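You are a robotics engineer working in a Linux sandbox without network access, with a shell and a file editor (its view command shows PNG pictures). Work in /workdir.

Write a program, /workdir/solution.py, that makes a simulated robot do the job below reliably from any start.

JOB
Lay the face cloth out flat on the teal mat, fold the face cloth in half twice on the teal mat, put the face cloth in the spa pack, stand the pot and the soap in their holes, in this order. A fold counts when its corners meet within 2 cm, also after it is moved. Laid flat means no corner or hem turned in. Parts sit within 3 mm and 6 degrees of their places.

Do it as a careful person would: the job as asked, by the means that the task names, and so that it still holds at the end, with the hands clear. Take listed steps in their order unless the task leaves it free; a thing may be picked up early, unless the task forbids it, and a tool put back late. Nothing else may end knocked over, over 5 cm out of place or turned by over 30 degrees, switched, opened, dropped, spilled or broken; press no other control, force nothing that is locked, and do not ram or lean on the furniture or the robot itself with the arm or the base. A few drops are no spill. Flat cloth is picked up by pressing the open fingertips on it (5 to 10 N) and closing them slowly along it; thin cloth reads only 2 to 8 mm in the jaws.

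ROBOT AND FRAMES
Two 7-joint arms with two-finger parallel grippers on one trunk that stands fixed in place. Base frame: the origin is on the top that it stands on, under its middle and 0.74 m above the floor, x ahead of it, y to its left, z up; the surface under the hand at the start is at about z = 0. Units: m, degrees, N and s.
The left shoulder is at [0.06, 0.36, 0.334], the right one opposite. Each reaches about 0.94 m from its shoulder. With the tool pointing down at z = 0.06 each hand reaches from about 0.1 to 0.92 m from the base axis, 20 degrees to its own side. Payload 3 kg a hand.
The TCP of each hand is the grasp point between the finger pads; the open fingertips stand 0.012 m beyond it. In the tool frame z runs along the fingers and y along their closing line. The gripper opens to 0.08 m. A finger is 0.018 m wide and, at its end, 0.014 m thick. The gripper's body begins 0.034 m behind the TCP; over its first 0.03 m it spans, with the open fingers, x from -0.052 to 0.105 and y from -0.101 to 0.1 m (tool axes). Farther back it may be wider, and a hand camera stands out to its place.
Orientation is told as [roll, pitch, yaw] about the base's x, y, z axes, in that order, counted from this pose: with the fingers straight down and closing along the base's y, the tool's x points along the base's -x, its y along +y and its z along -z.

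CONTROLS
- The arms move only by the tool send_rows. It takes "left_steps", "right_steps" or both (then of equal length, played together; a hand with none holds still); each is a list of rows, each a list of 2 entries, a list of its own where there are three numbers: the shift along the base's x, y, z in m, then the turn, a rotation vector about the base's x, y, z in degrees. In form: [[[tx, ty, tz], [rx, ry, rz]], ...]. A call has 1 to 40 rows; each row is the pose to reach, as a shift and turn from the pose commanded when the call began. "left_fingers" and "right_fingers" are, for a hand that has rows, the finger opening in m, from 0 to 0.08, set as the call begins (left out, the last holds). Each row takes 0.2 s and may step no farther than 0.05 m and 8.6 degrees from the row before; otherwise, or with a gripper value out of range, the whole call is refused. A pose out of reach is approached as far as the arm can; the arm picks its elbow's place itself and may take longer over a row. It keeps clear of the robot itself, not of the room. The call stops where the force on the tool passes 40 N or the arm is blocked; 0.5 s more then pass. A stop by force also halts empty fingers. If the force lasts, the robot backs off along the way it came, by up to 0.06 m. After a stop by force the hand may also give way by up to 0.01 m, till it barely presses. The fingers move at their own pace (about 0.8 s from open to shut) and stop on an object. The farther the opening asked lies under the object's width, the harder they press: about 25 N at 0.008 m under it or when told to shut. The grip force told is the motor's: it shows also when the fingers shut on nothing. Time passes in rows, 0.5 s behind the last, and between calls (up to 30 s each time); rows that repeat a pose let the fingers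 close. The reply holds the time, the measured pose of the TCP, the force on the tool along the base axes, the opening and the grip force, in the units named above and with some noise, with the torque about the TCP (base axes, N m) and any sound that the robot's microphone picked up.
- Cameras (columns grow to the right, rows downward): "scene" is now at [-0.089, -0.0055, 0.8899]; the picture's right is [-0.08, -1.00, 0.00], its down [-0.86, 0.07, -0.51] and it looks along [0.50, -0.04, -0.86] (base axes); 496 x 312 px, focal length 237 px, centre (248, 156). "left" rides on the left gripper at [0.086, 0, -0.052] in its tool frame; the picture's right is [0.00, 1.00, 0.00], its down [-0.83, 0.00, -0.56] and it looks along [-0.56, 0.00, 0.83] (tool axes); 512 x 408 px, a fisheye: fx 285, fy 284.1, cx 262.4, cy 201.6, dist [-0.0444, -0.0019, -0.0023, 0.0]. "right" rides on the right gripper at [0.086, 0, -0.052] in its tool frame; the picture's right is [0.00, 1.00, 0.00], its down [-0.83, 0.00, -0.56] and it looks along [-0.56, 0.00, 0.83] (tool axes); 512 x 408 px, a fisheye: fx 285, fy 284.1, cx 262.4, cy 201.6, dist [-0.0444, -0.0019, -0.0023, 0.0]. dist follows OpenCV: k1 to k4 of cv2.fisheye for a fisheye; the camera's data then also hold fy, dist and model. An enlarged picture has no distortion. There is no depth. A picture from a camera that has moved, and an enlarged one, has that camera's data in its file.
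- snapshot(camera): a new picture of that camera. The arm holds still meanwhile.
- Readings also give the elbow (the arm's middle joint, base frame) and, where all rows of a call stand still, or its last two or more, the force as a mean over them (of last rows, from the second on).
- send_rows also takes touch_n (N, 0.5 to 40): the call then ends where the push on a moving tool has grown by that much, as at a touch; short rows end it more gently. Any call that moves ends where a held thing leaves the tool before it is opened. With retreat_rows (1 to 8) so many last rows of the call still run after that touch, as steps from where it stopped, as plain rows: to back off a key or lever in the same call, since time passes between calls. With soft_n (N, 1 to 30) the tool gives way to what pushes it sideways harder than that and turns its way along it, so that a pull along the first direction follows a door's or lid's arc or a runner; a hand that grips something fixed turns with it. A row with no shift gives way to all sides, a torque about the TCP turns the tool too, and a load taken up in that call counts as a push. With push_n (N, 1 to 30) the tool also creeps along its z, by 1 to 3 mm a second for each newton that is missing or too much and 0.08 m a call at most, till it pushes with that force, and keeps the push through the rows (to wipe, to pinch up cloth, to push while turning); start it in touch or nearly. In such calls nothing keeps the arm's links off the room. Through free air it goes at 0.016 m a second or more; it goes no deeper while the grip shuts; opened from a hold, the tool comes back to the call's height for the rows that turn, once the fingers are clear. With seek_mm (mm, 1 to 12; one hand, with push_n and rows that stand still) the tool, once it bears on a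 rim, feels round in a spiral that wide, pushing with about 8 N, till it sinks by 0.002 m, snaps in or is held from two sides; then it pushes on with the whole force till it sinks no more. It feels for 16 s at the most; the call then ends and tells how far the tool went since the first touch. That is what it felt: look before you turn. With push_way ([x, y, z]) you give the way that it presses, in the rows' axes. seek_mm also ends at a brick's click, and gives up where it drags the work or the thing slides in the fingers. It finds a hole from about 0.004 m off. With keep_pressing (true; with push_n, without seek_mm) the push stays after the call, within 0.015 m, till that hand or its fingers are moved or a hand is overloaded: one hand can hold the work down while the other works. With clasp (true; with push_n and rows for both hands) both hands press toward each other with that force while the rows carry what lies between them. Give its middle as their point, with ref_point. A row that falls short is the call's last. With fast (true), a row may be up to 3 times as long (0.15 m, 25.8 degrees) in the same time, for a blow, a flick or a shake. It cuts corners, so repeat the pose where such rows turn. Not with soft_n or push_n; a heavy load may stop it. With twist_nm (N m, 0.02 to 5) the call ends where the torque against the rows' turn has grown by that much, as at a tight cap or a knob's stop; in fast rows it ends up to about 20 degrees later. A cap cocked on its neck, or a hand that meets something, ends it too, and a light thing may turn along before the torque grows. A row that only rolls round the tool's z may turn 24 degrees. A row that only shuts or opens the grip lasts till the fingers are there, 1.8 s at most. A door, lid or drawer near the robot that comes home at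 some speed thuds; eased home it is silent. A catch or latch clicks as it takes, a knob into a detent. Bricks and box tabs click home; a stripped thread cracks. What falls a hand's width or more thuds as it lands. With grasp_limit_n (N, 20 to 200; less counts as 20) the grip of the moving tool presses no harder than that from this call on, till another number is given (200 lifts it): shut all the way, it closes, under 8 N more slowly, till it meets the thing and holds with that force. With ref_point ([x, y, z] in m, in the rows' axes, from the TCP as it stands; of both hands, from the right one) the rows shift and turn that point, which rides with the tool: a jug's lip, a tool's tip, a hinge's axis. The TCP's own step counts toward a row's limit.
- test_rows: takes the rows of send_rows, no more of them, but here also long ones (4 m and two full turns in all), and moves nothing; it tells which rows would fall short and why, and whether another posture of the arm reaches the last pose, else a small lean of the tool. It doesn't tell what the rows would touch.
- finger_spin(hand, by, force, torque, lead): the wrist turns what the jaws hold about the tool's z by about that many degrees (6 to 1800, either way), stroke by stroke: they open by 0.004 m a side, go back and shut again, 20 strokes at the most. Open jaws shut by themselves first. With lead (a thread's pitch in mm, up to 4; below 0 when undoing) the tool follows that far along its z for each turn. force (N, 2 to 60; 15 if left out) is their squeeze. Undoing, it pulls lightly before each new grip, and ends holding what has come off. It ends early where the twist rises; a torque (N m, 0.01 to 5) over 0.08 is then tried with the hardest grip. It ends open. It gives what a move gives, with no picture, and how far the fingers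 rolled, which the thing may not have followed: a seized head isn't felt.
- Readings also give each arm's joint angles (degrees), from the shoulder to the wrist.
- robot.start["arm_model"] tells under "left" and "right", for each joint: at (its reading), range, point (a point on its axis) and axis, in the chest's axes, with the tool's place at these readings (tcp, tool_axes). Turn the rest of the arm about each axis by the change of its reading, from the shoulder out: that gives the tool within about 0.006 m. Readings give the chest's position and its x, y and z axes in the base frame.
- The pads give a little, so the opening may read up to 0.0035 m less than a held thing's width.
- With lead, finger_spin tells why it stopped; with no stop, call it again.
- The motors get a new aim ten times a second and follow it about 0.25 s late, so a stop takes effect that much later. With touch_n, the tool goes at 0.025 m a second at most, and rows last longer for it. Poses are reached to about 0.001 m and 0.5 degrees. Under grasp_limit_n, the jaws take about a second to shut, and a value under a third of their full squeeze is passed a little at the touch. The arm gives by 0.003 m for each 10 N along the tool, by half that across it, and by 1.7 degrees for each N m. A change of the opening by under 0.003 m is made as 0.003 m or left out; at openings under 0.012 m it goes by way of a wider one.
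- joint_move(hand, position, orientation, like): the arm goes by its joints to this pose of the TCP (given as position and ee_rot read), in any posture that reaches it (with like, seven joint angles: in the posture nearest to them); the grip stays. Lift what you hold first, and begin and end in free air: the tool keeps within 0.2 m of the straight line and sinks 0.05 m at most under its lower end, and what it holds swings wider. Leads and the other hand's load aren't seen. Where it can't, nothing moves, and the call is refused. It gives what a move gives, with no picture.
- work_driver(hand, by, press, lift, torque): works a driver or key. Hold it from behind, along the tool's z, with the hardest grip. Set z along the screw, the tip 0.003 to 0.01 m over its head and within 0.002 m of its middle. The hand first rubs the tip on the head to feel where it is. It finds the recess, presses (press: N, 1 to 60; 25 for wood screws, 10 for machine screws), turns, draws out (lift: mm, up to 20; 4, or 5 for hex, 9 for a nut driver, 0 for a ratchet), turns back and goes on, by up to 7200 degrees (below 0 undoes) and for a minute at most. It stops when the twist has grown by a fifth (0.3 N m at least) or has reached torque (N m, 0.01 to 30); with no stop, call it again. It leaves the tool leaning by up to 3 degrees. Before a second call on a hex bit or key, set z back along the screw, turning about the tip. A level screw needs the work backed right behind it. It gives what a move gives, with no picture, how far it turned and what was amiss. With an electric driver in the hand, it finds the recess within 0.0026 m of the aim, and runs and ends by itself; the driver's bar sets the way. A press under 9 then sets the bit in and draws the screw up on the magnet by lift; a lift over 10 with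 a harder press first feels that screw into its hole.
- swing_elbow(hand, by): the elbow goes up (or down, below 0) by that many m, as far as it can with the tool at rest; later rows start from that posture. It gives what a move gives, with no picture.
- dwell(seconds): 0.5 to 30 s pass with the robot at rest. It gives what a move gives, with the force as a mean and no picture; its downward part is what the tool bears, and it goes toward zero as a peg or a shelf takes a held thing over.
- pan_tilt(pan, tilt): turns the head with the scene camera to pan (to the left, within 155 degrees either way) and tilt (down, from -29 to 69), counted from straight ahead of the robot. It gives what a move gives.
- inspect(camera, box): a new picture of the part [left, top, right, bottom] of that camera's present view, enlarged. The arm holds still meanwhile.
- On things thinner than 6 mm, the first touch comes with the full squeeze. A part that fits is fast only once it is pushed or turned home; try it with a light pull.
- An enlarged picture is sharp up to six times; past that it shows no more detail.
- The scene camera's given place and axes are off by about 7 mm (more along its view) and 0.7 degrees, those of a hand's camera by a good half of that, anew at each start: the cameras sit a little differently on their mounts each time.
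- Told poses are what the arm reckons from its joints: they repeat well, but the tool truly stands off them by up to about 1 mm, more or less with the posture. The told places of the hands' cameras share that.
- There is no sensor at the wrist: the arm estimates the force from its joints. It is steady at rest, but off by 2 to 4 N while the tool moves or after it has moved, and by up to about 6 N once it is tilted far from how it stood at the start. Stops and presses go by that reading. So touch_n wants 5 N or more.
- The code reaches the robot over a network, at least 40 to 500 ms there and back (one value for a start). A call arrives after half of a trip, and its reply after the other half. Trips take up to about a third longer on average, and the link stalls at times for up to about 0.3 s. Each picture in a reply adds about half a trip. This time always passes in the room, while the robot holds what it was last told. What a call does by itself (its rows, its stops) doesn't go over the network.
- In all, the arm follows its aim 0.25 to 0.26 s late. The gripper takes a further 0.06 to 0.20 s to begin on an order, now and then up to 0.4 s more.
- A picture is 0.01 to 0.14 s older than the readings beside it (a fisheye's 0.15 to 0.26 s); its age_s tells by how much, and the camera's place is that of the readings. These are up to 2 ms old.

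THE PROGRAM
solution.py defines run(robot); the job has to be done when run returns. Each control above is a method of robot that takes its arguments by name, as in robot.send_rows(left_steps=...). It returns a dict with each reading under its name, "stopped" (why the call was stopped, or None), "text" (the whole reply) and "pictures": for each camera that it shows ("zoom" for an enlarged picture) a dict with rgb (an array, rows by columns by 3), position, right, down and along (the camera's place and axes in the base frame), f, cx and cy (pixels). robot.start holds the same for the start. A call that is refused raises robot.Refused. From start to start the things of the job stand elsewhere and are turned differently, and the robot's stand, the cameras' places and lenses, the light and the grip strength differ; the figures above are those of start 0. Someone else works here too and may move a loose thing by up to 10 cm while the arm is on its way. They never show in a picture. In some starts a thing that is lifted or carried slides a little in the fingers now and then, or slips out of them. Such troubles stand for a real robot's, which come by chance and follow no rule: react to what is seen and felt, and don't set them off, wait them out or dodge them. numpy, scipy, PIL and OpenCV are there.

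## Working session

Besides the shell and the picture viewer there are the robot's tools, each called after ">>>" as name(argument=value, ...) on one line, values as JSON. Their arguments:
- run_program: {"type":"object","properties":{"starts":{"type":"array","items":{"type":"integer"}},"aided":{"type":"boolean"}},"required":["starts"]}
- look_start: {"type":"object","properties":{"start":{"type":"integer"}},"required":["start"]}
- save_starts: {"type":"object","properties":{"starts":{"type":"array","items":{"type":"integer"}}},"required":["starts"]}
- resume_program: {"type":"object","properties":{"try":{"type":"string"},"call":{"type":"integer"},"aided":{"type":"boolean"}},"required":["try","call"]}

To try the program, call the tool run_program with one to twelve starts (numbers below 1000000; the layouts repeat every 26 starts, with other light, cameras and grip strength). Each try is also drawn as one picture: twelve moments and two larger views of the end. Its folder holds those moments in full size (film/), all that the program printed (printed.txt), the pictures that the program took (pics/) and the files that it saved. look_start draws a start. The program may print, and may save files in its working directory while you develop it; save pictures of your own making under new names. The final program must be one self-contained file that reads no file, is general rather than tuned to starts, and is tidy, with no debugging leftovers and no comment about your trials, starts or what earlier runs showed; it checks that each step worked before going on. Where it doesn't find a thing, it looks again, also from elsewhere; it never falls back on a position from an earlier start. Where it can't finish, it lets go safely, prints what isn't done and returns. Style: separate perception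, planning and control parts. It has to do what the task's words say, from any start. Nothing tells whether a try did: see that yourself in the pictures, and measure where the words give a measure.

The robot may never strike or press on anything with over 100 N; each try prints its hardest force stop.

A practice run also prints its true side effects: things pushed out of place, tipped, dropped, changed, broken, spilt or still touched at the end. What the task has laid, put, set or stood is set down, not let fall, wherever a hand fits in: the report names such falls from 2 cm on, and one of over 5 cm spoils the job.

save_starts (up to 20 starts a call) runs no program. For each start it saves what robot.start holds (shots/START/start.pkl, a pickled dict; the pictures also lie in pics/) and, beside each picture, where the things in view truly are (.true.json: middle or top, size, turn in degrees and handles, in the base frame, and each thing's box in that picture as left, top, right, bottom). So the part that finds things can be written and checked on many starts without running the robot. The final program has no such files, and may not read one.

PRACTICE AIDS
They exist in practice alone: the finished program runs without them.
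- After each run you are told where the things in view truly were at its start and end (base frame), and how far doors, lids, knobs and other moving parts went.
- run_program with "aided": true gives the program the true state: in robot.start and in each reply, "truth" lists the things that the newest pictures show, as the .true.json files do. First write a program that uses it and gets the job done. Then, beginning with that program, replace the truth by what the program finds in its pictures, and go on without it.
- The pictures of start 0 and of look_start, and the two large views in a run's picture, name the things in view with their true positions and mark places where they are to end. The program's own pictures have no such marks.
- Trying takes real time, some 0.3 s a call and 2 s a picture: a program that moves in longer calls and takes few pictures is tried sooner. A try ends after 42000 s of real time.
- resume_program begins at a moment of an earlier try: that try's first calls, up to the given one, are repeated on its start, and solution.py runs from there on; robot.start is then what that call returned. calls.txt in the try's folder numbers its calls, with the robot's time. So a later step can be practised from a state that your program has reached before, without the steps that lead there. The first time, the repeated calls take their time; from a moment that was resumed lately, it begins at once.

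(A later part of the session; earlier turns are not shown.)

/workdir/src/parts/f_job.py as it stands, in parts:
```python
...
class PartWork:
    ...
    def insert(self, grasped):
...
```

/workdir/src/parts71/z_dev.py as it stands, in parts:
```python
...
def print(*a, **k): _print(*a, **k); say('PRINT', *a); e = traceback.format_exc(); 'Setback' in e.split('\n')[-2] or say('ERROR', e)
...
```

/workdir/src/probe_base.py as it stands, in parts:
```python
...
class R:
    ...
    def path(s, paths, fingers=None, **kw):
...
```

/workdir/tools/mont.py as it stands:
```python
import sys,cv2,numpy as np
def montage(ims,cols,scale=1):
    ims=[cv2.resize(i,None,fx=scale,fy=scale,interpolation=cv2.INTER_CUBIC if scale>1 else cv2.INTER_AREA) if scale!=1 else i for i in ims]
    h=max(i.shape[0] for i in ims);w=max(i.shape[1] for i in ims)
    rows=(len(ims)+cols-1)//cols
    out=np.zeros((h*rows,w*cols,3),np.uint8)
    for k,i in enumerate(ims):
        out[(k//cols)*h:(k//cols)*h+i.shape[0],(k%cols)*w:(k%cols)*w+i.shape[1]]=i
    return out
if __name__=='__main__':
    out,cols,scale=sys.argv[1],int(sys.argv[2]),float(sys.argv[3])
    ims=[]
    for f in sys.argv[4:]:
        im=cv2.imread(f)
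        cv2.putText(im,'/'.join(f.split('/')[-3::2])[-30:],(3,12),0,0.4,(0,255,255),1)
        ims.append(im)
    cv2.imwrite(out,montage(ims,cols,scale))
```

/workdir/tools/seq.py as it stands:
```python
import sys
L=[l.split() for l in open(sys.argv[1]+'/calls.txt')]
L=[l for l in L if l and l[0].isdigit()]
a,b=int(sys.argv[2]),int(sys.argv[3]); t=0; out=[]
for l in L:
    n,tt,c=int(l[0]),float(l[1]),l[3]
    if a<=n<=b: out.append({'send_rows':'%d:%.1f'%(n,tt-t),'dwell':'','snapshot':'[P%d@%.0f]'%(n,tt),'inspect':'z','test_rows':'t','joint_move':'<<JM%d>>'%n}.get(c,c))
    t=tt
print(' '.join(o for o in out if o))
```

View /workdir/view/r71_end.png

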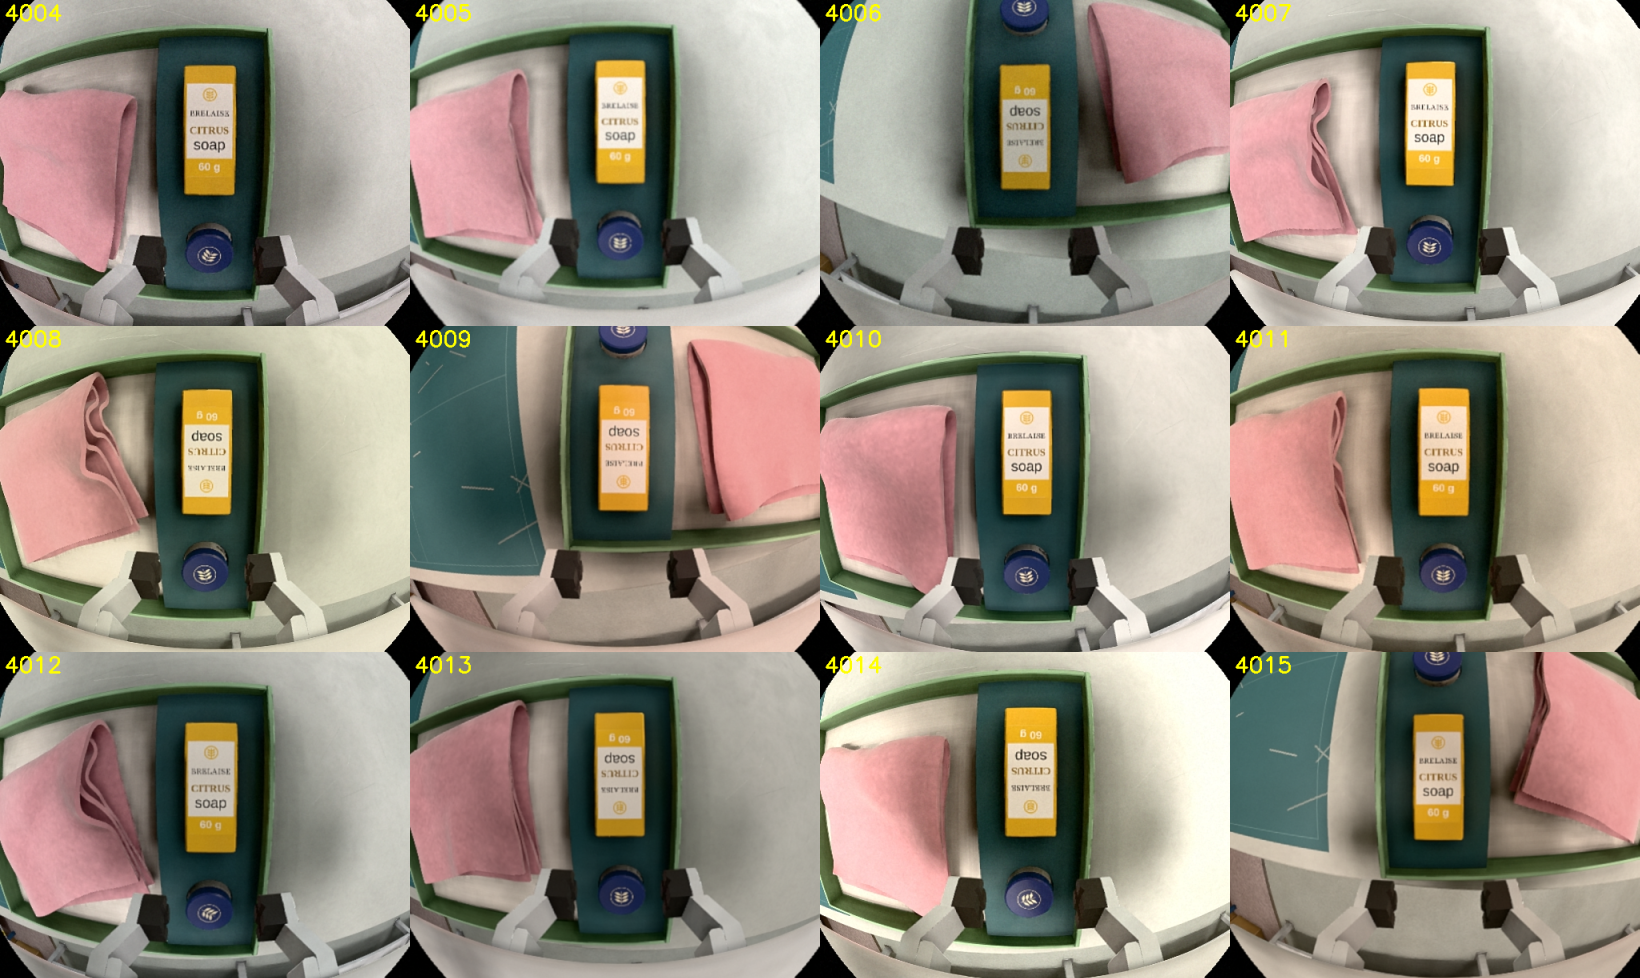

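```bash
cd /workdir && nproc && python3 - <<'E'
import glob,os,time,re
for run in ('055','060','064','071'):
    print(run)
    for d in sorted(glob.glob(f'runs/{run}_*')):
        t=[os.path.getmtime(f) for f in glob.glob(d+'/pics/*.png')]
        last=[l.split() for l in open(d+'/calls.txt') if l[0].isdigit()][-1]
        f=lambda x:time.strftime('%H:%M',time.gmtime(x))
        print('  ',d[-4:],'robot',last[1],'calls',last[0],'pics',f(min(t)),f(max(t)),'calls.txt',f(os.path.getmtime(d+'/calls.txt')),'sol',f(os.path.getmtime(d+'/solution.py')))
E
grep -h "END real" runs/04[0-5]_*/log.txt runs/05[2-4]_*/log.txt 2>/dev/null | tail -30
```

```text
2
055
   1001 robot 1632.3 calls 892 pics 00:00 00:00 calls.txt 00:00 sol 11:21
   1003 robot 63.0 calls 38 pics 00:00 00:00 calls.txt 00:00 sol 11:21
   1005 robot 935.3 calls 575 pics 00:00 00:00 calls.txt 00:00 sol 11:22
   1007 robot 859.5 calls 513 pics 00:00 00:00 calls.txt 00:00 sol 11:21
   1009 robot 1633.4 calls 944 pics 00:00 00:00 calls.txt 00:00 sol 11:22
   1011 robot 938.6 calls 483 pics 00:00 00:00 calls.txt 00:00 sol 11:21
   1013 robot 639.2 calls 383 pics 00:00 00:00 calls.txt 00:00 sol 11:21
   1014 robot 2421.7 calls 1327 pics 00:00 00:00 calls.txt 00:00 sol 11:22
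   1016 robot 449.6 calls 298 pics 00:00 00:00 calls.txt 00:00 sol 11:22
   1018 robot 493.2 calls 267 pics 00:00 00:00 calls.txt 00:00 sol 11:22
   1020 robot 1836.8 calls 889 pics 00:00 00:00 calls.txt 00:00 sol 11:21
   1023 robot 575.7 calls 353 pics 00:00 00:00 calls.txt 00:00 sol 11:22
060
   2003 robot 714.4 calls 416 pics 00:00 00:00 calls.txt 00:00 sol 13:38
   2005 robot 1220.6 calls 719 pics 00:00 00:00 calls.txt 00:00 sol 13:38
   2007 robot 391.1 calls 266 pics 00:00 00:00 calls.txt 00:00 sol 13:38
   2009 robot 843.1 calls 491 pics 00:00 00:00 calls.txt 00:00 sol 13:38
   2010 robot 1241.2 calls 728 pics 00:00 00:00 calls.txt 00:00 sol 13:38
   2012 robot 643.2 calls 337 pics 00:00 00:00 calls.txt 00:00 sol 13:38
   2013 robot 979.9 calls 551 pics 00:00 00:00 calls.txt 00:00 sol 13:38
   2014 robot 770.6 calls 460 pics 00:00 00:00 calls.txt 00:00 sol 13:38
   2016 robot 529.1 calls 314 pics 00:00 00:00 calls.txt 00:00 sol 13:38
   2018 robot 1312.6 calls 702 pics 00:00 00:00 calls.txt 00:00 sol 13:38
   2020 robot 1401.1 calls 699 pics 00:00 00:00 calls.txt 00:00 sol 13:38
   2022 robot 483.1 calls 234 pics 00:00 00:00 calls.txt 00:00 sol 13:38
064
   3016 robot 1464.4 calls 790 pics 00:00 00:00 calls.txt 00:00 sol 15:24
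   3018 robot 1220.4 calls 723 pics 00:00 00:00 calls.txt 00:00 sol 15:24
   3020 robot 2017.7 calls 1182 pics 00:00 00:00 calls.txt 00:00 sol 15:24
   3022 robot 529.1 calls 318 pics 00:00 00:00 calls.txt 00:00 sol 15:24
   3025 robot 1205.5 calls 639 pics 00:00 00:00 calls.txt 00:00 sol 15:24
   3029 robot 475.3 calls 252 pics 00:00 00:00 calls.txt 00:00 sol 15:24
   3031 robot 935.3 calls 491 pics 00:00 00:00 calls.txt 00:00 sol 15:25
   3033 robot 1733.9 calls 963 pics 00:00 00:00 calls.txt 00:00 sol 15:25
   3037 robot 860.3 calls 682 pics 00:00 00:00 calls.txt 00:00 sol 15:25
   3038 robot 2248.7 calls 1173 pics 00:00 00:00 calls.txt 00:00 sol 15:25
   3040 robot 2915.6 calls 1401 pics 00:00 00:00 calls.txt 00:00 sol 15:24
   3041 robot 1008.1 calls 585 pics 00:00 00:00 calls.txt 00:00 sol 15:24
071
   4004 robot 2272.7 calls 1265 pics 00:00 00:00 calls.txt 00:00 sol 18:41
   4005 robot 836.3 calls 392 pics 00:00 00:00 calls.txt 00:00 sol 18:41
   4006 robot 779.5 calls 397 pics 00:00 00:00 calls.txt 00:00 sol 18:41
   4007 robot 877.8 calls 517 pics 00:00 00:00 calls.txt 00:00 sol 18:41
   4008 robot 721.9 calls 393 pics 00:00 00:00 calls.txt 00:00 sol 18:42
   4009 robot 1187.7 calls 711 pics 00:00 00:00 calls.txt 00:00 sol 18:41
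   4010 robot 1660.8 calls 906 pics 00:00 00:00 calls.txt 00:00 sol 18:42
   4011 robot 2705.0 calls 1368 pics 00:00 00:00 calls.txt 00:00 sol 18:41
   4012 robot 447.7 calls 299 pics 00:00 00:00 calls.txt 00:00 sol 18:41
   4013 robot 2083.3 calls 967 pics 00:00 00:00 calls.txt 00:00 sol 18:42
   4014 robot 5433.7 calls 3190 pics 00:00 00:00 calls.txt 00:00 sol 18:42
   4015 robot 1362.6 calls 771 pics 00:00 00:00 calls.txt 00:00 sol 18:42
 437  825.5 END real 2676 s
 615 1036.4 END real 2595 s
 253  422.2 END real 977 s
 279  436.2 END real 974 s
 473  916.8 END real 2519 s
 513  834.9 END real 2458 s
 449  835.2 END real 2493 s
 398  639.9 END real 1710 s
 500 1025.8 END real 2158 s
 452  822.7 END real 2396 s
 382  757.0 END real 1526 s
 430  839.9 END real 2387 s
  27  508.4 END real 35 s
  71  601.3 END real 239 s
```

```bash
cd /workdir && sed -n '/^class Corners/,$p' src/parts/c_cloth.py; python3 - <<'E'
import sys,glob,cv2,re,os
sys.path.insert(0,'/workdir/tools')
from mont import montage
ims=[]
for s in (4010,4014):
    pics=sorted(glob.glob(f'/workdir/runs/071_start{s}/pics/*zoom*.png'),key=lambda f:int(re.findall(r'\d+',os.path.basename(f))[0]))
    for f in pics[-4:]:
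        im=cv2.imread(f); im=cv2.resize(im,(400,400)); cv2.putText(im,f'{s} {os.path.basename(f)[:4]}',(5,25),0,0.7,(0,255,255),2); ims.append(im)
cv2.imwrite('/workdir/view/r71_corners.png',montage(ims,4,1))
E
```

```text
class Corners:
    """The cloth's corners where they lie on one another, from sharp views of which the first is from above.

    They are told along the hems and away from the second crease, with their heights over the ground.
    """
    GRID = Grid((-0.055, 0.025), (-0.055, 0.025), 0.00025)

    def __init__(self, square, side, views):
        frame, ground = Frame(square.frame.world(square.tip(side)), square.frame.yaw), square.frame.z
        plane = frame.world(self.GRID.xy * (1, side))
        rays = [(number, tip, (frame.local(view.place[:2]) * (1, side) - tip) / (view.place[2] - ground))
                for number, view in enumerate(views)
                for tip in silhouette_tips(self.GRID, view.shows('pink', raised(plane, ground)))]
        edges = np.max([view.edges(raised(plane, square.top), 1.2) for view in views], 0)
        faces = [face for face, _ in self.GRID.blobs(tidy(edges < 0.021, 9, 1), 0.02 ** 2)]
        self.standing_out = [point for point in meeting_points(rays) if point[2] > 0] if rays else []
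        self.from_above = [tip + slope * 2 * LAYER for number, tip, slope in rays if number == 0]
        self.top = outermost(min(faces, key=lambda face: face.sum(1).min()), 45) + 0.0015 if faces else None

    @property
    def are_made_out(self):
        return self.top is not None and len(self.standing_out) > 0

    @property
    def second(self):
        """The corner that is taken for that of the second layer."""
        low = [corner for corner in self.standing_out if corner[2] < 2.35 * LAYER]
        return max(low, key=lambda corner: corner[0]) if low else min(self.standing_out, key=lambda corner: corner[2])

    def gap(self, hidden):
        """How far apart they lie. A lowest corner that is out of sight is taken to lie that far in from the second."""
        points = [self.top, *self.from_above, *(corner[:2] for corner in self.standing_out)]
        if min(corner[2] for corner in self.standing_out) > 1.25 * LAYER:
            points.append(self.second[:2] - hidden)
        return max(length(a - b) for a in points for b in points)

    def gap_on_mat(self):
        return self.gap((0.004, 0.008)) if self.are_made_out else np.inf

    def gap_in_pack(self):
        """The wall may have turned the lowest corner under; the second one then stands too high or too low."""
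        is_sound = self.are_made_out and 1.35 * LAYER < self.second[2] < 2.35 * LAYER
        return self.gap((0.011, 0.007)) if is_sound else np.inf


def check_strip(strip):
    """The cloth must be folded in half, hem on hem."""
    widths = [strip.extent(0, 1, lane) + strip.extent(0, -1, lane) for lane in (-0.12, 0.12)]
    if strip.outline.area > 0.545 * CLOTH ** 2 or not 0.295 < strip.outline.size[0] < 0.325 or max(widths) > 0.158:
        raise Setback('the corners do not meet after the first fold')


def check_square(square):
    if square.outline.size[0] > 0.19:
        raise Setback('the cloth is not folded to a square')


def check_in_bay(square, pack):
    bay = Frame(pack.world(BAY), pack.yaw)
    if np.abs(bay.local(square.outline.points)).max() > 0.11:
        raise Setback('the cloth does not lie within the bay')
```

View /workdir/view/r71_corners.png

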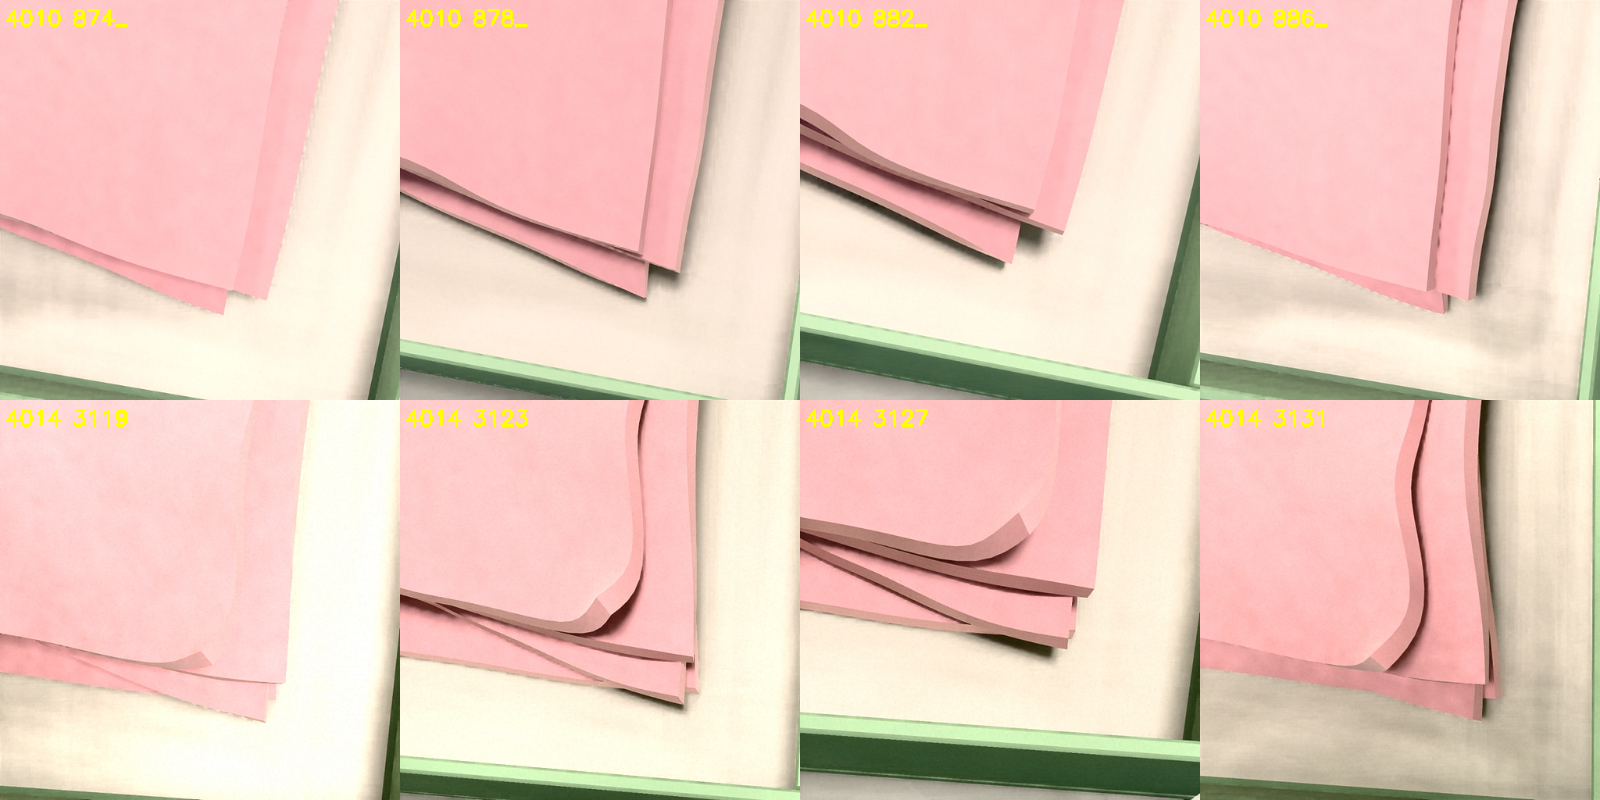

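>>> run_program(starts=[4016,4017,4018,4019,4020])

```text
start 4016: the program ran to its end; ended at 654 s after 383 calls; force stops 0; side effects: none; picture: runs/072_start4016/film.png
truly, at the start (base frame, m): face cloth middle [0.36, -0.246, 0.018], its own corners [[0.232, -0.279, 0.016], [0.4, -0.366, 0.007], [0.478, -0.236, 0.007], [0.314, -0.12, 0.011]], 40% lying open; teal mat top [0.5, -0.01, 0.0], turned 90.0 degrees; spa pack top [0.584, 0.301, 0.004], turned 94.0 degrees; spa pack middle [0.581, 0.339, 0.018], turned 94.0 degrees; night cream pot middle [0.381, 0.289, 0.016], turned 117.0 degrees; boxed soap middle [0.33, 0.363, 0.014], turned 68.0 degrees; face cloth tray middle [0.361, -0.245, 0.02], turned 63.0 degrees
truly, at the end (base frame, m): face cloth middle [0.587, 0.291, 0.018], its own corners [[0.65, 0.376, 0.012], [0.65, 0.367, 0.021], [0.636, 0.373, 0.025], [0.646, 0.373, 0.007]], 26% lying open; teal mat top [0.5, -0.01, 0.0], turned 90.0 degrees; spa pack top [0.584, 0.301, 0.004], turned 94.0 degrees; spa pack middle [0.582, 0.339, 0.018], turned 94.0 degrees; night cream pot middle [0.626, 0.445, 0.024], turned 117.0 degrees; boxed soap middle [0.539, 0.439, 0.022], turned 94.0 degrees; face cloth tray middle [0.365, -0.247, 0.02], turned 64.0 degrees

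start 4017: the program ran to its end; ended at 518 s after 244 calls; force stops 0; side effects: none; picture: runs/072_start4017/film.png
truly, at the start (base frame, m): face cloth middle [0.343, -0.267, 0.018], its own corners [[0.256, -0.366, 0.016], [0.445, -0.344, 0.007], [0.435, -0.192, 0.007], [0.235, -0.189, 0.011]], 40% lying open; teal mat top [0.5, -0.01, 0.0], turned 90.0 degrees; spa pack top [0.567, 0.307, 0.004], turned 90.0 degrees; spa pack middle [0.567, 0.345, 0.018], turned 90.0 degrees; night cream pot middle [0.409, 0.254, 0.016], turned 70.0 degrees; boxed soap middle [0.331, 0.354, 0.014], turned -140.0 degrees
truly, at the end (base frame, m): face cloth middle [0.569, 0.302, 0.019], its own corners [[0.612, 0.395, 0.008], [0.624, 0.389, 0.019], [0.61, 0.39, 0.024], [0.62, 0.38, 0.009]], 26% lying open; teal mat top [0.5, -0.01, 0.0], turned 90.0 degrees; spa pack top [0.566, 0.307, 0.004], turned 90.0 degrees; spa pack middle [0.566, 0.345, 0.018], turned 90.0 degrees; night cream pot middle [0.619, 0.448, 0.024], turned -71.0 degrees; boxed soap middle [0.532, 0.447, 0.022], turned -90.0 degrees; face cloth tray middle [0.344, -0.265, 0.02], turned 97.0 degrees

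start 4018: the program ran to its end; ended at 1790 s after 922 calls; force stops 1, the hardest at 40 N; side effects: none; picture: runs/072_start4018/film.png
truly, at the start (base frame, m): face cloth middle [0.404, -0.221, 0.018], its own corners [[0.333, -0.332, 0.016], [0.516, -0.282, 0.007], [0.483, -0.133, 0.007], [0.285, -0.161, 0.011]], 40% lying open; teal mat top [0.5, -0.01, 0.0], turned 90.0 degrees; spa pack top [0.567, 0.307, 0.004], turned 90.0 degrees; spa pack middle [0.567, 0.345, 0.018], turned 90.0 degrees; night cream pot middle [0.403, 0.258, 0.016], turned 90.0 degrees; boxed soap middle [0.415, 0.38, 0.014], turned -159.0 degrees; face cloth tray middle [0.404, -0.22, 0.02], turned 106.0 degrees
truly, at the end (base frame, m): face cloth middle [0.568, 0.3, 0.018], its own corners [[0.631, 0.384, 0.01], [0.635, 0.378, 0.019], [0.624, 0.374, 0.025], [0.632, 0.374, 0.007]], 26% lying open; teal mat top [0.5, -0.01, 0.0], turned 90.0 degrees; spa pack top [0.567, 0.307, 0.004], turned 90.0 degrees; spa pack middle [0.567, 0.345, 0.018], turned 90.0 degrees; night cream pot middle [0.62, 0.449, 0.024], turned 90.0 degrees; boxed soap middle [0.531, 0.449, 0.022], turned -90.0 degrees; face cloth tray middle [0.404, -0.219, 0.02], turned 106.0 degrees

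start 4019: the program ran to its end; ended at 814 s after 472 calls; force stops 0; side effects: none; picture: runs/072_start4019/film.png
truly, at the start (base frame, m): face cloth middle [0.469, -0.224, 0.018], its own corners [[0.391, -0.33, 0.016], [0.577, -0.291, 0.007], [0.554, -0.141, 0.007], [0.354, -0.156, 0.011]], 40% lying open; teal mat top [0.5, -0.01, 0.0], turned 90.0 degrees; spa pack top [0.566, 0.303, 0.004], turned 92.0 degrees; spa pack middle [0.565, 0.341, 0.018], turned 92.0 degrees; night cream pot middle [0.379, 0.284, 0.016], turned 67.0 degrees; boxed soap middle [0.357, 0.349, 0.014], turned 98.0 degrees; face cloth tray middle [0.469, -0.223, 0.02], turned 102.0 degrees
truly, at the end (base frame, m): face cloth middle [0.568, 0.3, 0.018], its own corners [[0.631, 0.386, 0.01], [0.637, 0.379, 0.017], [0.623, 0.375, 0.024], [0.634, 0.37, 0.007]], 26% lying open; teal mat top [0.5, -0.01, 0.0], turned 90.0 degrees; spa pack top [0.565, 0.304, 0.004], turned 92.0 degrees; spa pack middle [0.563, 0.342, 0.018], turned 92.0 degrees; night cream pot middle [0.612, 0.447, 0.024], turned 68.0 degrees; boxed soap middle [0.523, 0.443, 0.022], turned 92.0 degrees; face cloth tray middle [0.472, -0.221, 0.02], turned 102.0 degrees

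start 4020: the program ran to its end; ended at 837 s after 535 calls; force stops 0; side effects: none; picture: runs/072_start4020/film.png
truly, at the start (base frame, m): face cloth middle [0.428, -0.301, 0.018], its own corners [[0.358, -0.412, 0.016], [0.54, -0.361, 0.007], [0.508, -0.213, 0.007], [0.309, -0.24, 0.011]], 40% lying open; teal mat top [0.5, -0.01, 0.0], turned 90.0 degrees; spa pack top [0.569, 0.299, 0.004], turned 91.0 degrees; spa pack middle [0.568, 0.337, 0.018], turned 91.0 degrees; night cream pot middle [0.401, 0.292, 0.016], turned 88.0 degrees; boxed soap middle [0.399, 0.393, 0.014], turned 22.0 degrees; face cloth tray middle [0.429, -0.299, 0.02], turned 106.0 degrees
truly, at the end (base frame, m): face cloth middle [0.575, 0.294, 0.019], its own corners [[0.636, 0.378, 0.011], [0.639, 0.37, 0.018], [0.625, 0.373, 0.025], [0.642, 0.369, 0.007]], 26% lying open; teal mat top [0.5, -0.01, 0.0], turned 90.0 degrees; spa pack top [0.572, 0.302, 0.004], turned 92.0 degrees; spa pack middle [0.571, 0.34, 0.018], turned 92.0 degrees; night cream pot middle [0.62, 0.444, 0.024], turned -41.0 degrees; boxed soap middle [0.533, 0.442, 0.022], turned 92.0 degrees; face cloth tray middle [0.436, -0.317, 0.02], turned 107.0 degrees
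```

```bash
cd /workdir && cat > tools/r72.py <<'E'
import numpy as np
D={
4016:([[0.65,0.376,0.012],[0.65,0.367,0.021],[0.636,0.373,0.025],[0.646,0.373,0.007]],(0.581,0.339),(0.582,0.339,94),(0.626,0.445,0.024),(0.539,0.439,0.022,94),(0.361,-0.245),(0.365,-0.247)),
4017:([[0.612,0.395,0.008],[0.624,0.389,0.019],[0.61,0.39,0.024],[0.62,0.38,0.009]],(0.567,0.345),(0.566,0.345,90),(0.619,0.448,0.024),(0.532,0.447,0.022,-90),(0.344,-0.266),(0.344,-0.265)),
4018:([[0.631,0.384,0.01],[0.635,0.378,0.019],[0.624,0.374,0.025],[0.632,0.374,0.007]],(0.567,0.345),(0.567,0.345,90),(0.62,0.449,0.024),(0.531,0.449,0.022,-90),(0.404,-0.22),(0.404,-0.219)),
4019:([[0.631,0.386,0.01],[0.637,0.379,0.017],[0.623,0.375,0.024],[0.634,0.37,0.007]],(0.565,0.341),(0.563,0.342,92),(0.612,0.447,0.024),(0.523,0.443,0.022,92),(0.469,-0.223),(0.472,-0.221)),
4020:([[0.636,0.378,0.011],[0.639,0.37,0.018],[0.625,0.373,0.025],[0.642,0.369,0.007]],(0.568,0.337),(0.571,0.34,92),(0.62,0.444,0.024),(0.533,0.442,0.022,92),(0.429,-0.299),(0.436,-0.317)),
}
E
sed -n '/^for s,/,$p' tools/r60.py >> tools/r72.py && python3 tools/r72.py; md5sum solution.py src/final_e.py runs/072_*/solution.py; cat runs/072_*/printed.txt
python3 - <<'E'
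import sys,glob,cv2,re,os
sys.path.insert(0,'/workdir/tools')
from mont import montage
ims=[];ends=[]
for d in sorted(glob.glob('/workdir/runs/072_*')):
    pics=sorted(glob.glob(d+'/pics/*left*.png'),key=lambda f:int(re.findall(r'\d+',os.path.basename(f))[0]))
    im=cv2.resize(cv2.imread(pics[-1]),(380,303)); cv2.putText(im,d[-4:],(5,25),0,0.9,(0,255,255),2); ims.append(im)
    ends.append(cv2.resize(cv2.imread(sorted(glob.glob(d+'/film/*.png'))[-1]),(380,240)))
cv2.imwrite('/workdir/view/r72_end.png',montage(ims+ends,5,1))
E
for d in runs/071_* runs/072_*; do echo ${d##*start} "joint_move at:" $(grep joint_move $d/calls.txt | cut -d' ' -f1) "of" $(tail -1 $d/calls.txt | cut -d' ' -f1) "last inspect" $(grep inspect $d/calls.txt | tail -1 | cut -d' ' -f1); done
```

```text
4016 gap xy 15.2 3d 20.6 | pot 0.7 z 0.024 | soap 0.5 z 0.022 turn 0 | pack moved 1 tray 4
4017 gap xy 17.0 3d 20.6 | pot 1.4 z 0.024 | soap 2.4 z 0.022 turn 0 | pack moved 1 tray 1
4018 gap xy 12.2 3d 19.7 | pot 1.6 z 0.024 | soap 0.7 z 0.022 turn 0 | pack moved 0 tray 1
4019 gap xy 16.3 3d 20.9 | pot 1.0 z 0.024 | soap 1.1 z 0.022 turn 0 | pack moved 2 tray 4
4020 gap xy 17.5 3d 25.1 | pot 1.5 z 0.024 | soap 1.6 z 0.022 turn 0 | pack moved 4 tray 19
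ae0797266c7f049bc5c595bc21049ca0  solution.py
ae0797266c7f049bc5c595bc21049ca0  src/final_e.py
ae0797266c7f049bc5c595bc21049ca0  runs/072_start4016/solution.py
ae0797266c7f049bc5c595bc21049ca0  runs/072_start4017/solution.py
ae0797266c7f049bc5c595bc21049ca0  runs/072_start4018/solution.py
ae0797266c7f049bc5c595bc21049ca0  runs/072_start4019/solution.py
ae0797266c7f049bc5c595bc21049ca0  runs/072_start4020/solution.py
4004 joint_move at: 1153 1256 of 1265 last inspect 1124
4005 joint_move at: 241 of 392 last inspect 299
4006 joint_move at: 230 235 of 397 last inspect 304
4007 joint_move at: of 517 last inspect 422
4008 joint_move at: of 393 last inspect 296
4009 joint_move at: of 711 last inspect 628
4010 joint_move at: 74 of 906 last inspect 825
4011 joint_move at: 1298 of 1368 last inspect 1225
4012 joint_move at: 204 of 299 last inspect 139
4013 joint_move at: 796 801 of 967 last inspect 870
4014 joint_move at: 3081 of 3190 last inspect 3049
4015 joint_move at: of 771 last inspect 676
4016 joint_move at: of 383 last inspect 290
4017 joint_move at: of 244 last inspect 147
4018 joint_move at: of 922 last inspect 829
4019 joint_move at: of 472 last inspect 377
4020 joint_move at: 429 of 535 last inspect 400
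```

View /workdir/view/r72_end.png

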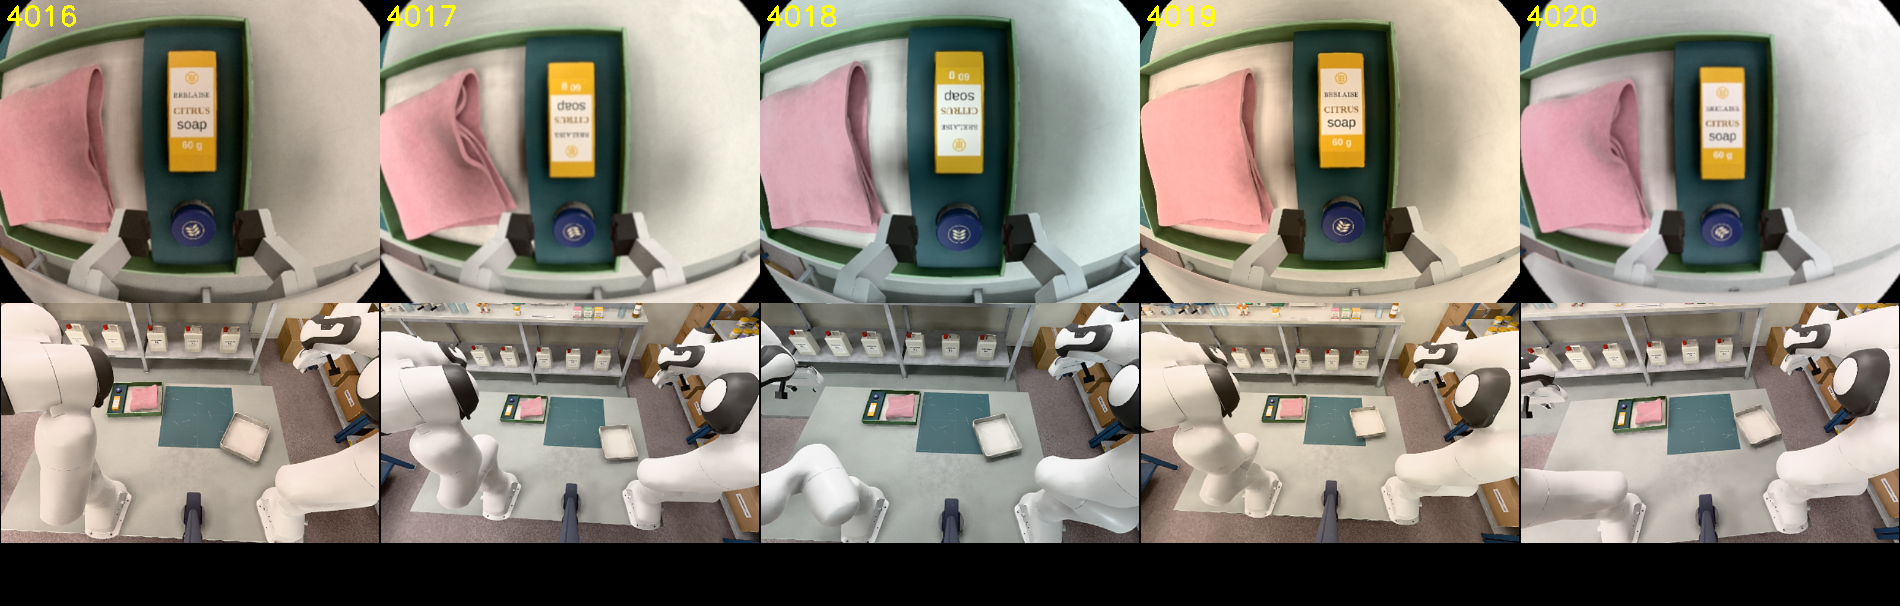

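```bash
cd /workdir && for p in 071_start4004:1153 071_start4004:1256 071_start4011:1298 071_start4012:204 071_start4014:3081 072_start4020:429; do d=runs/${p%:*}; n=${p#*:}; echo "$p: $(python3 tools/seq.py $d $((n-16)) $((n+3)))"; done
python3 - <<'E'
import sys,glob,cv2,re,os
sys.path.insert(0,'/workdir/tools')
from mont import montage
ims=[]
for run,n in (('071_start4004',1153),('071_start4011',1298),('071_start4012',204),('071_start4014',3081),('072_start4020',429)):
    d='/workdir/runs/'+run
    calls=[l.split() for l in open(d+'/calls.txt') if l[0].isdigit()]
    k=sum(1 for c in calls if int(c[0])<n and c[3] in('snapshot','inspect'))
    pics=sorted((f for f in glob.glob(d+'/pics/*.png') if not os.path.basename(f).startswith('000')),key=lambda f:int(re.findall(r'\d+',os.path.basename(f))[0]))
    pics=[f for f in pics]
    print(run,k,len(pics),sum(1 for c in calls if c[3] in('snapshot','inspect')))
    for f in (pics[k-2],pics[k-1],pics[k],pics[k+1],pics[k+2]):
        im=cv2.resize(cv2.imread(f),(330,262)); cv2.putText(im,run[-4:]+' '+os.path.basename(f)[:-4],(5,20),0,0.6,(0,0,255),2); ims.append(im)
cv2.imwrite('/workdir/view/r72_retry.png',montage(ims,5,1))
E
```

```text
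071_start4004:1153: [P1138@2077] 1139:2.3 [P1141@2081] 1142:2.7 [P1144@2085] t 1146:2.8 [P1148@2089] 1149:1.7 [P1151@2092] 1152:2.1 <<JM1153>> 1154:2.7 [P1156@2104]
071_start4004:1256: 1240:1.2 1241:2.5 1242:1.6 1243:1.2 1244:1.8 [P1246@2226] 1247:1.7 1248:2.8 1249:1.1 1250:2.7 1251:3.1 [P1253@2239] 1254:1.5 1255:0.9 <<JM1256>> 1257:0.9 1258:6.3 1259:4.1
071_start4011:1298: t 1283:1.8 [P1285@2559] 1286:1.8 [P1288@2562] 1289:3.2 1290:2.4 [P1292@2570] 1293:1.7 1294:3.2 1295:1.6 1296:1.3 1297:1.4 <<JM1298>> 1299:2.6 [P1301@2587]
071_start4012:204: [P189@295] 190:1.4 [P192@297] 193:1.5 [P195@300] t 197:2.2 [P199@304] 200:1.5 [P202@307] 203:1.6 <<JM204>> 205:3.0 [P207@314]
071_start4014:3081: [P3066@5258] 3067:2.0 [P3069@5261] 3070:3.0 [P3072@5265] t 3074:4.4 [P3076@5270] 3077:1.6 [P3079@5273] 3080:1.8 <<JM3081>> 3082:2.4 [P3084@5283]
072_start4020:429: [P414@684] 415:2.0 [P417@687] 418:3.3 [P420@692] t 422:1.8 [P424@695] 425:1.4 [P427@697] 428:1.5 <<JM429>> 430:2.2 [P432@705]
071_start4004 261 289 289
071_start4011 298 315 315
071_start4012 59 84 84
071_start4014 660 688 688
072_start4020 109 135 135
```

View /workdir/view/r72_retry.png

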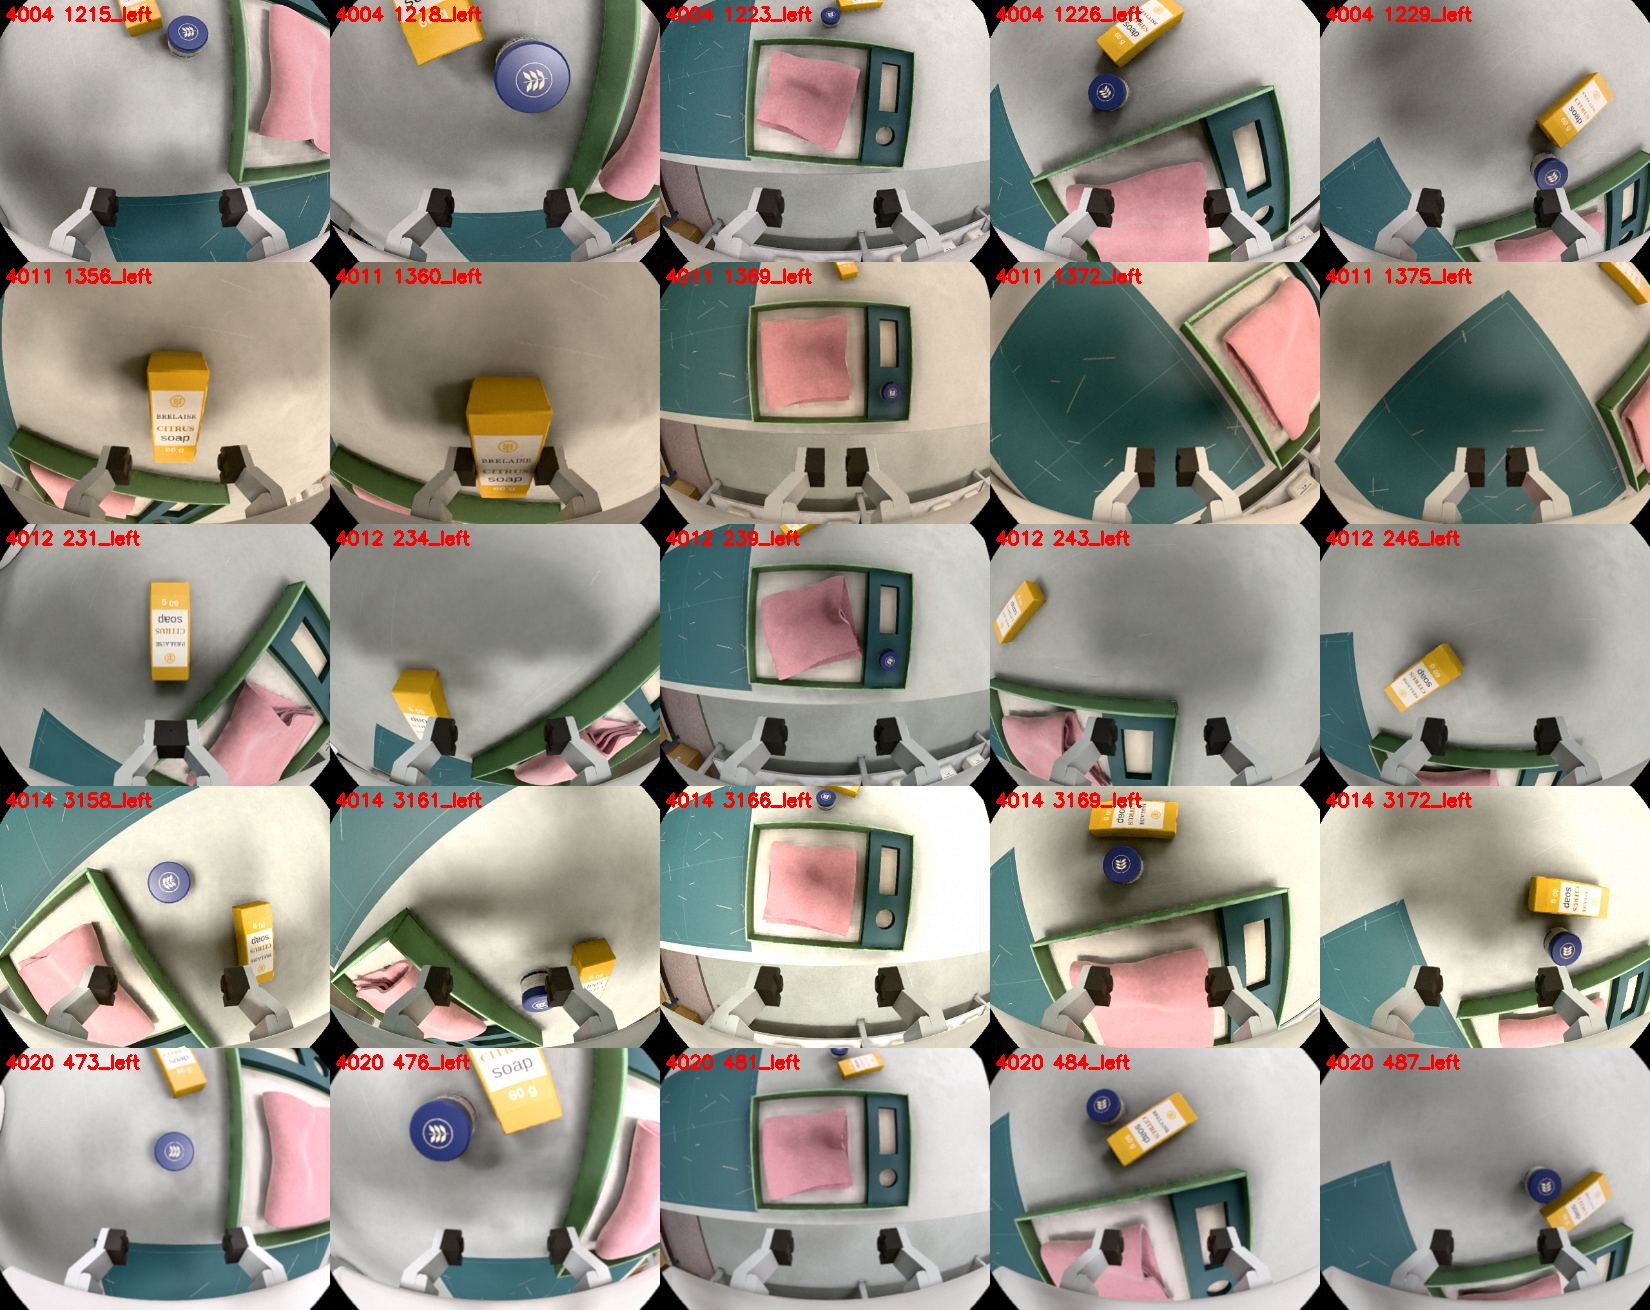

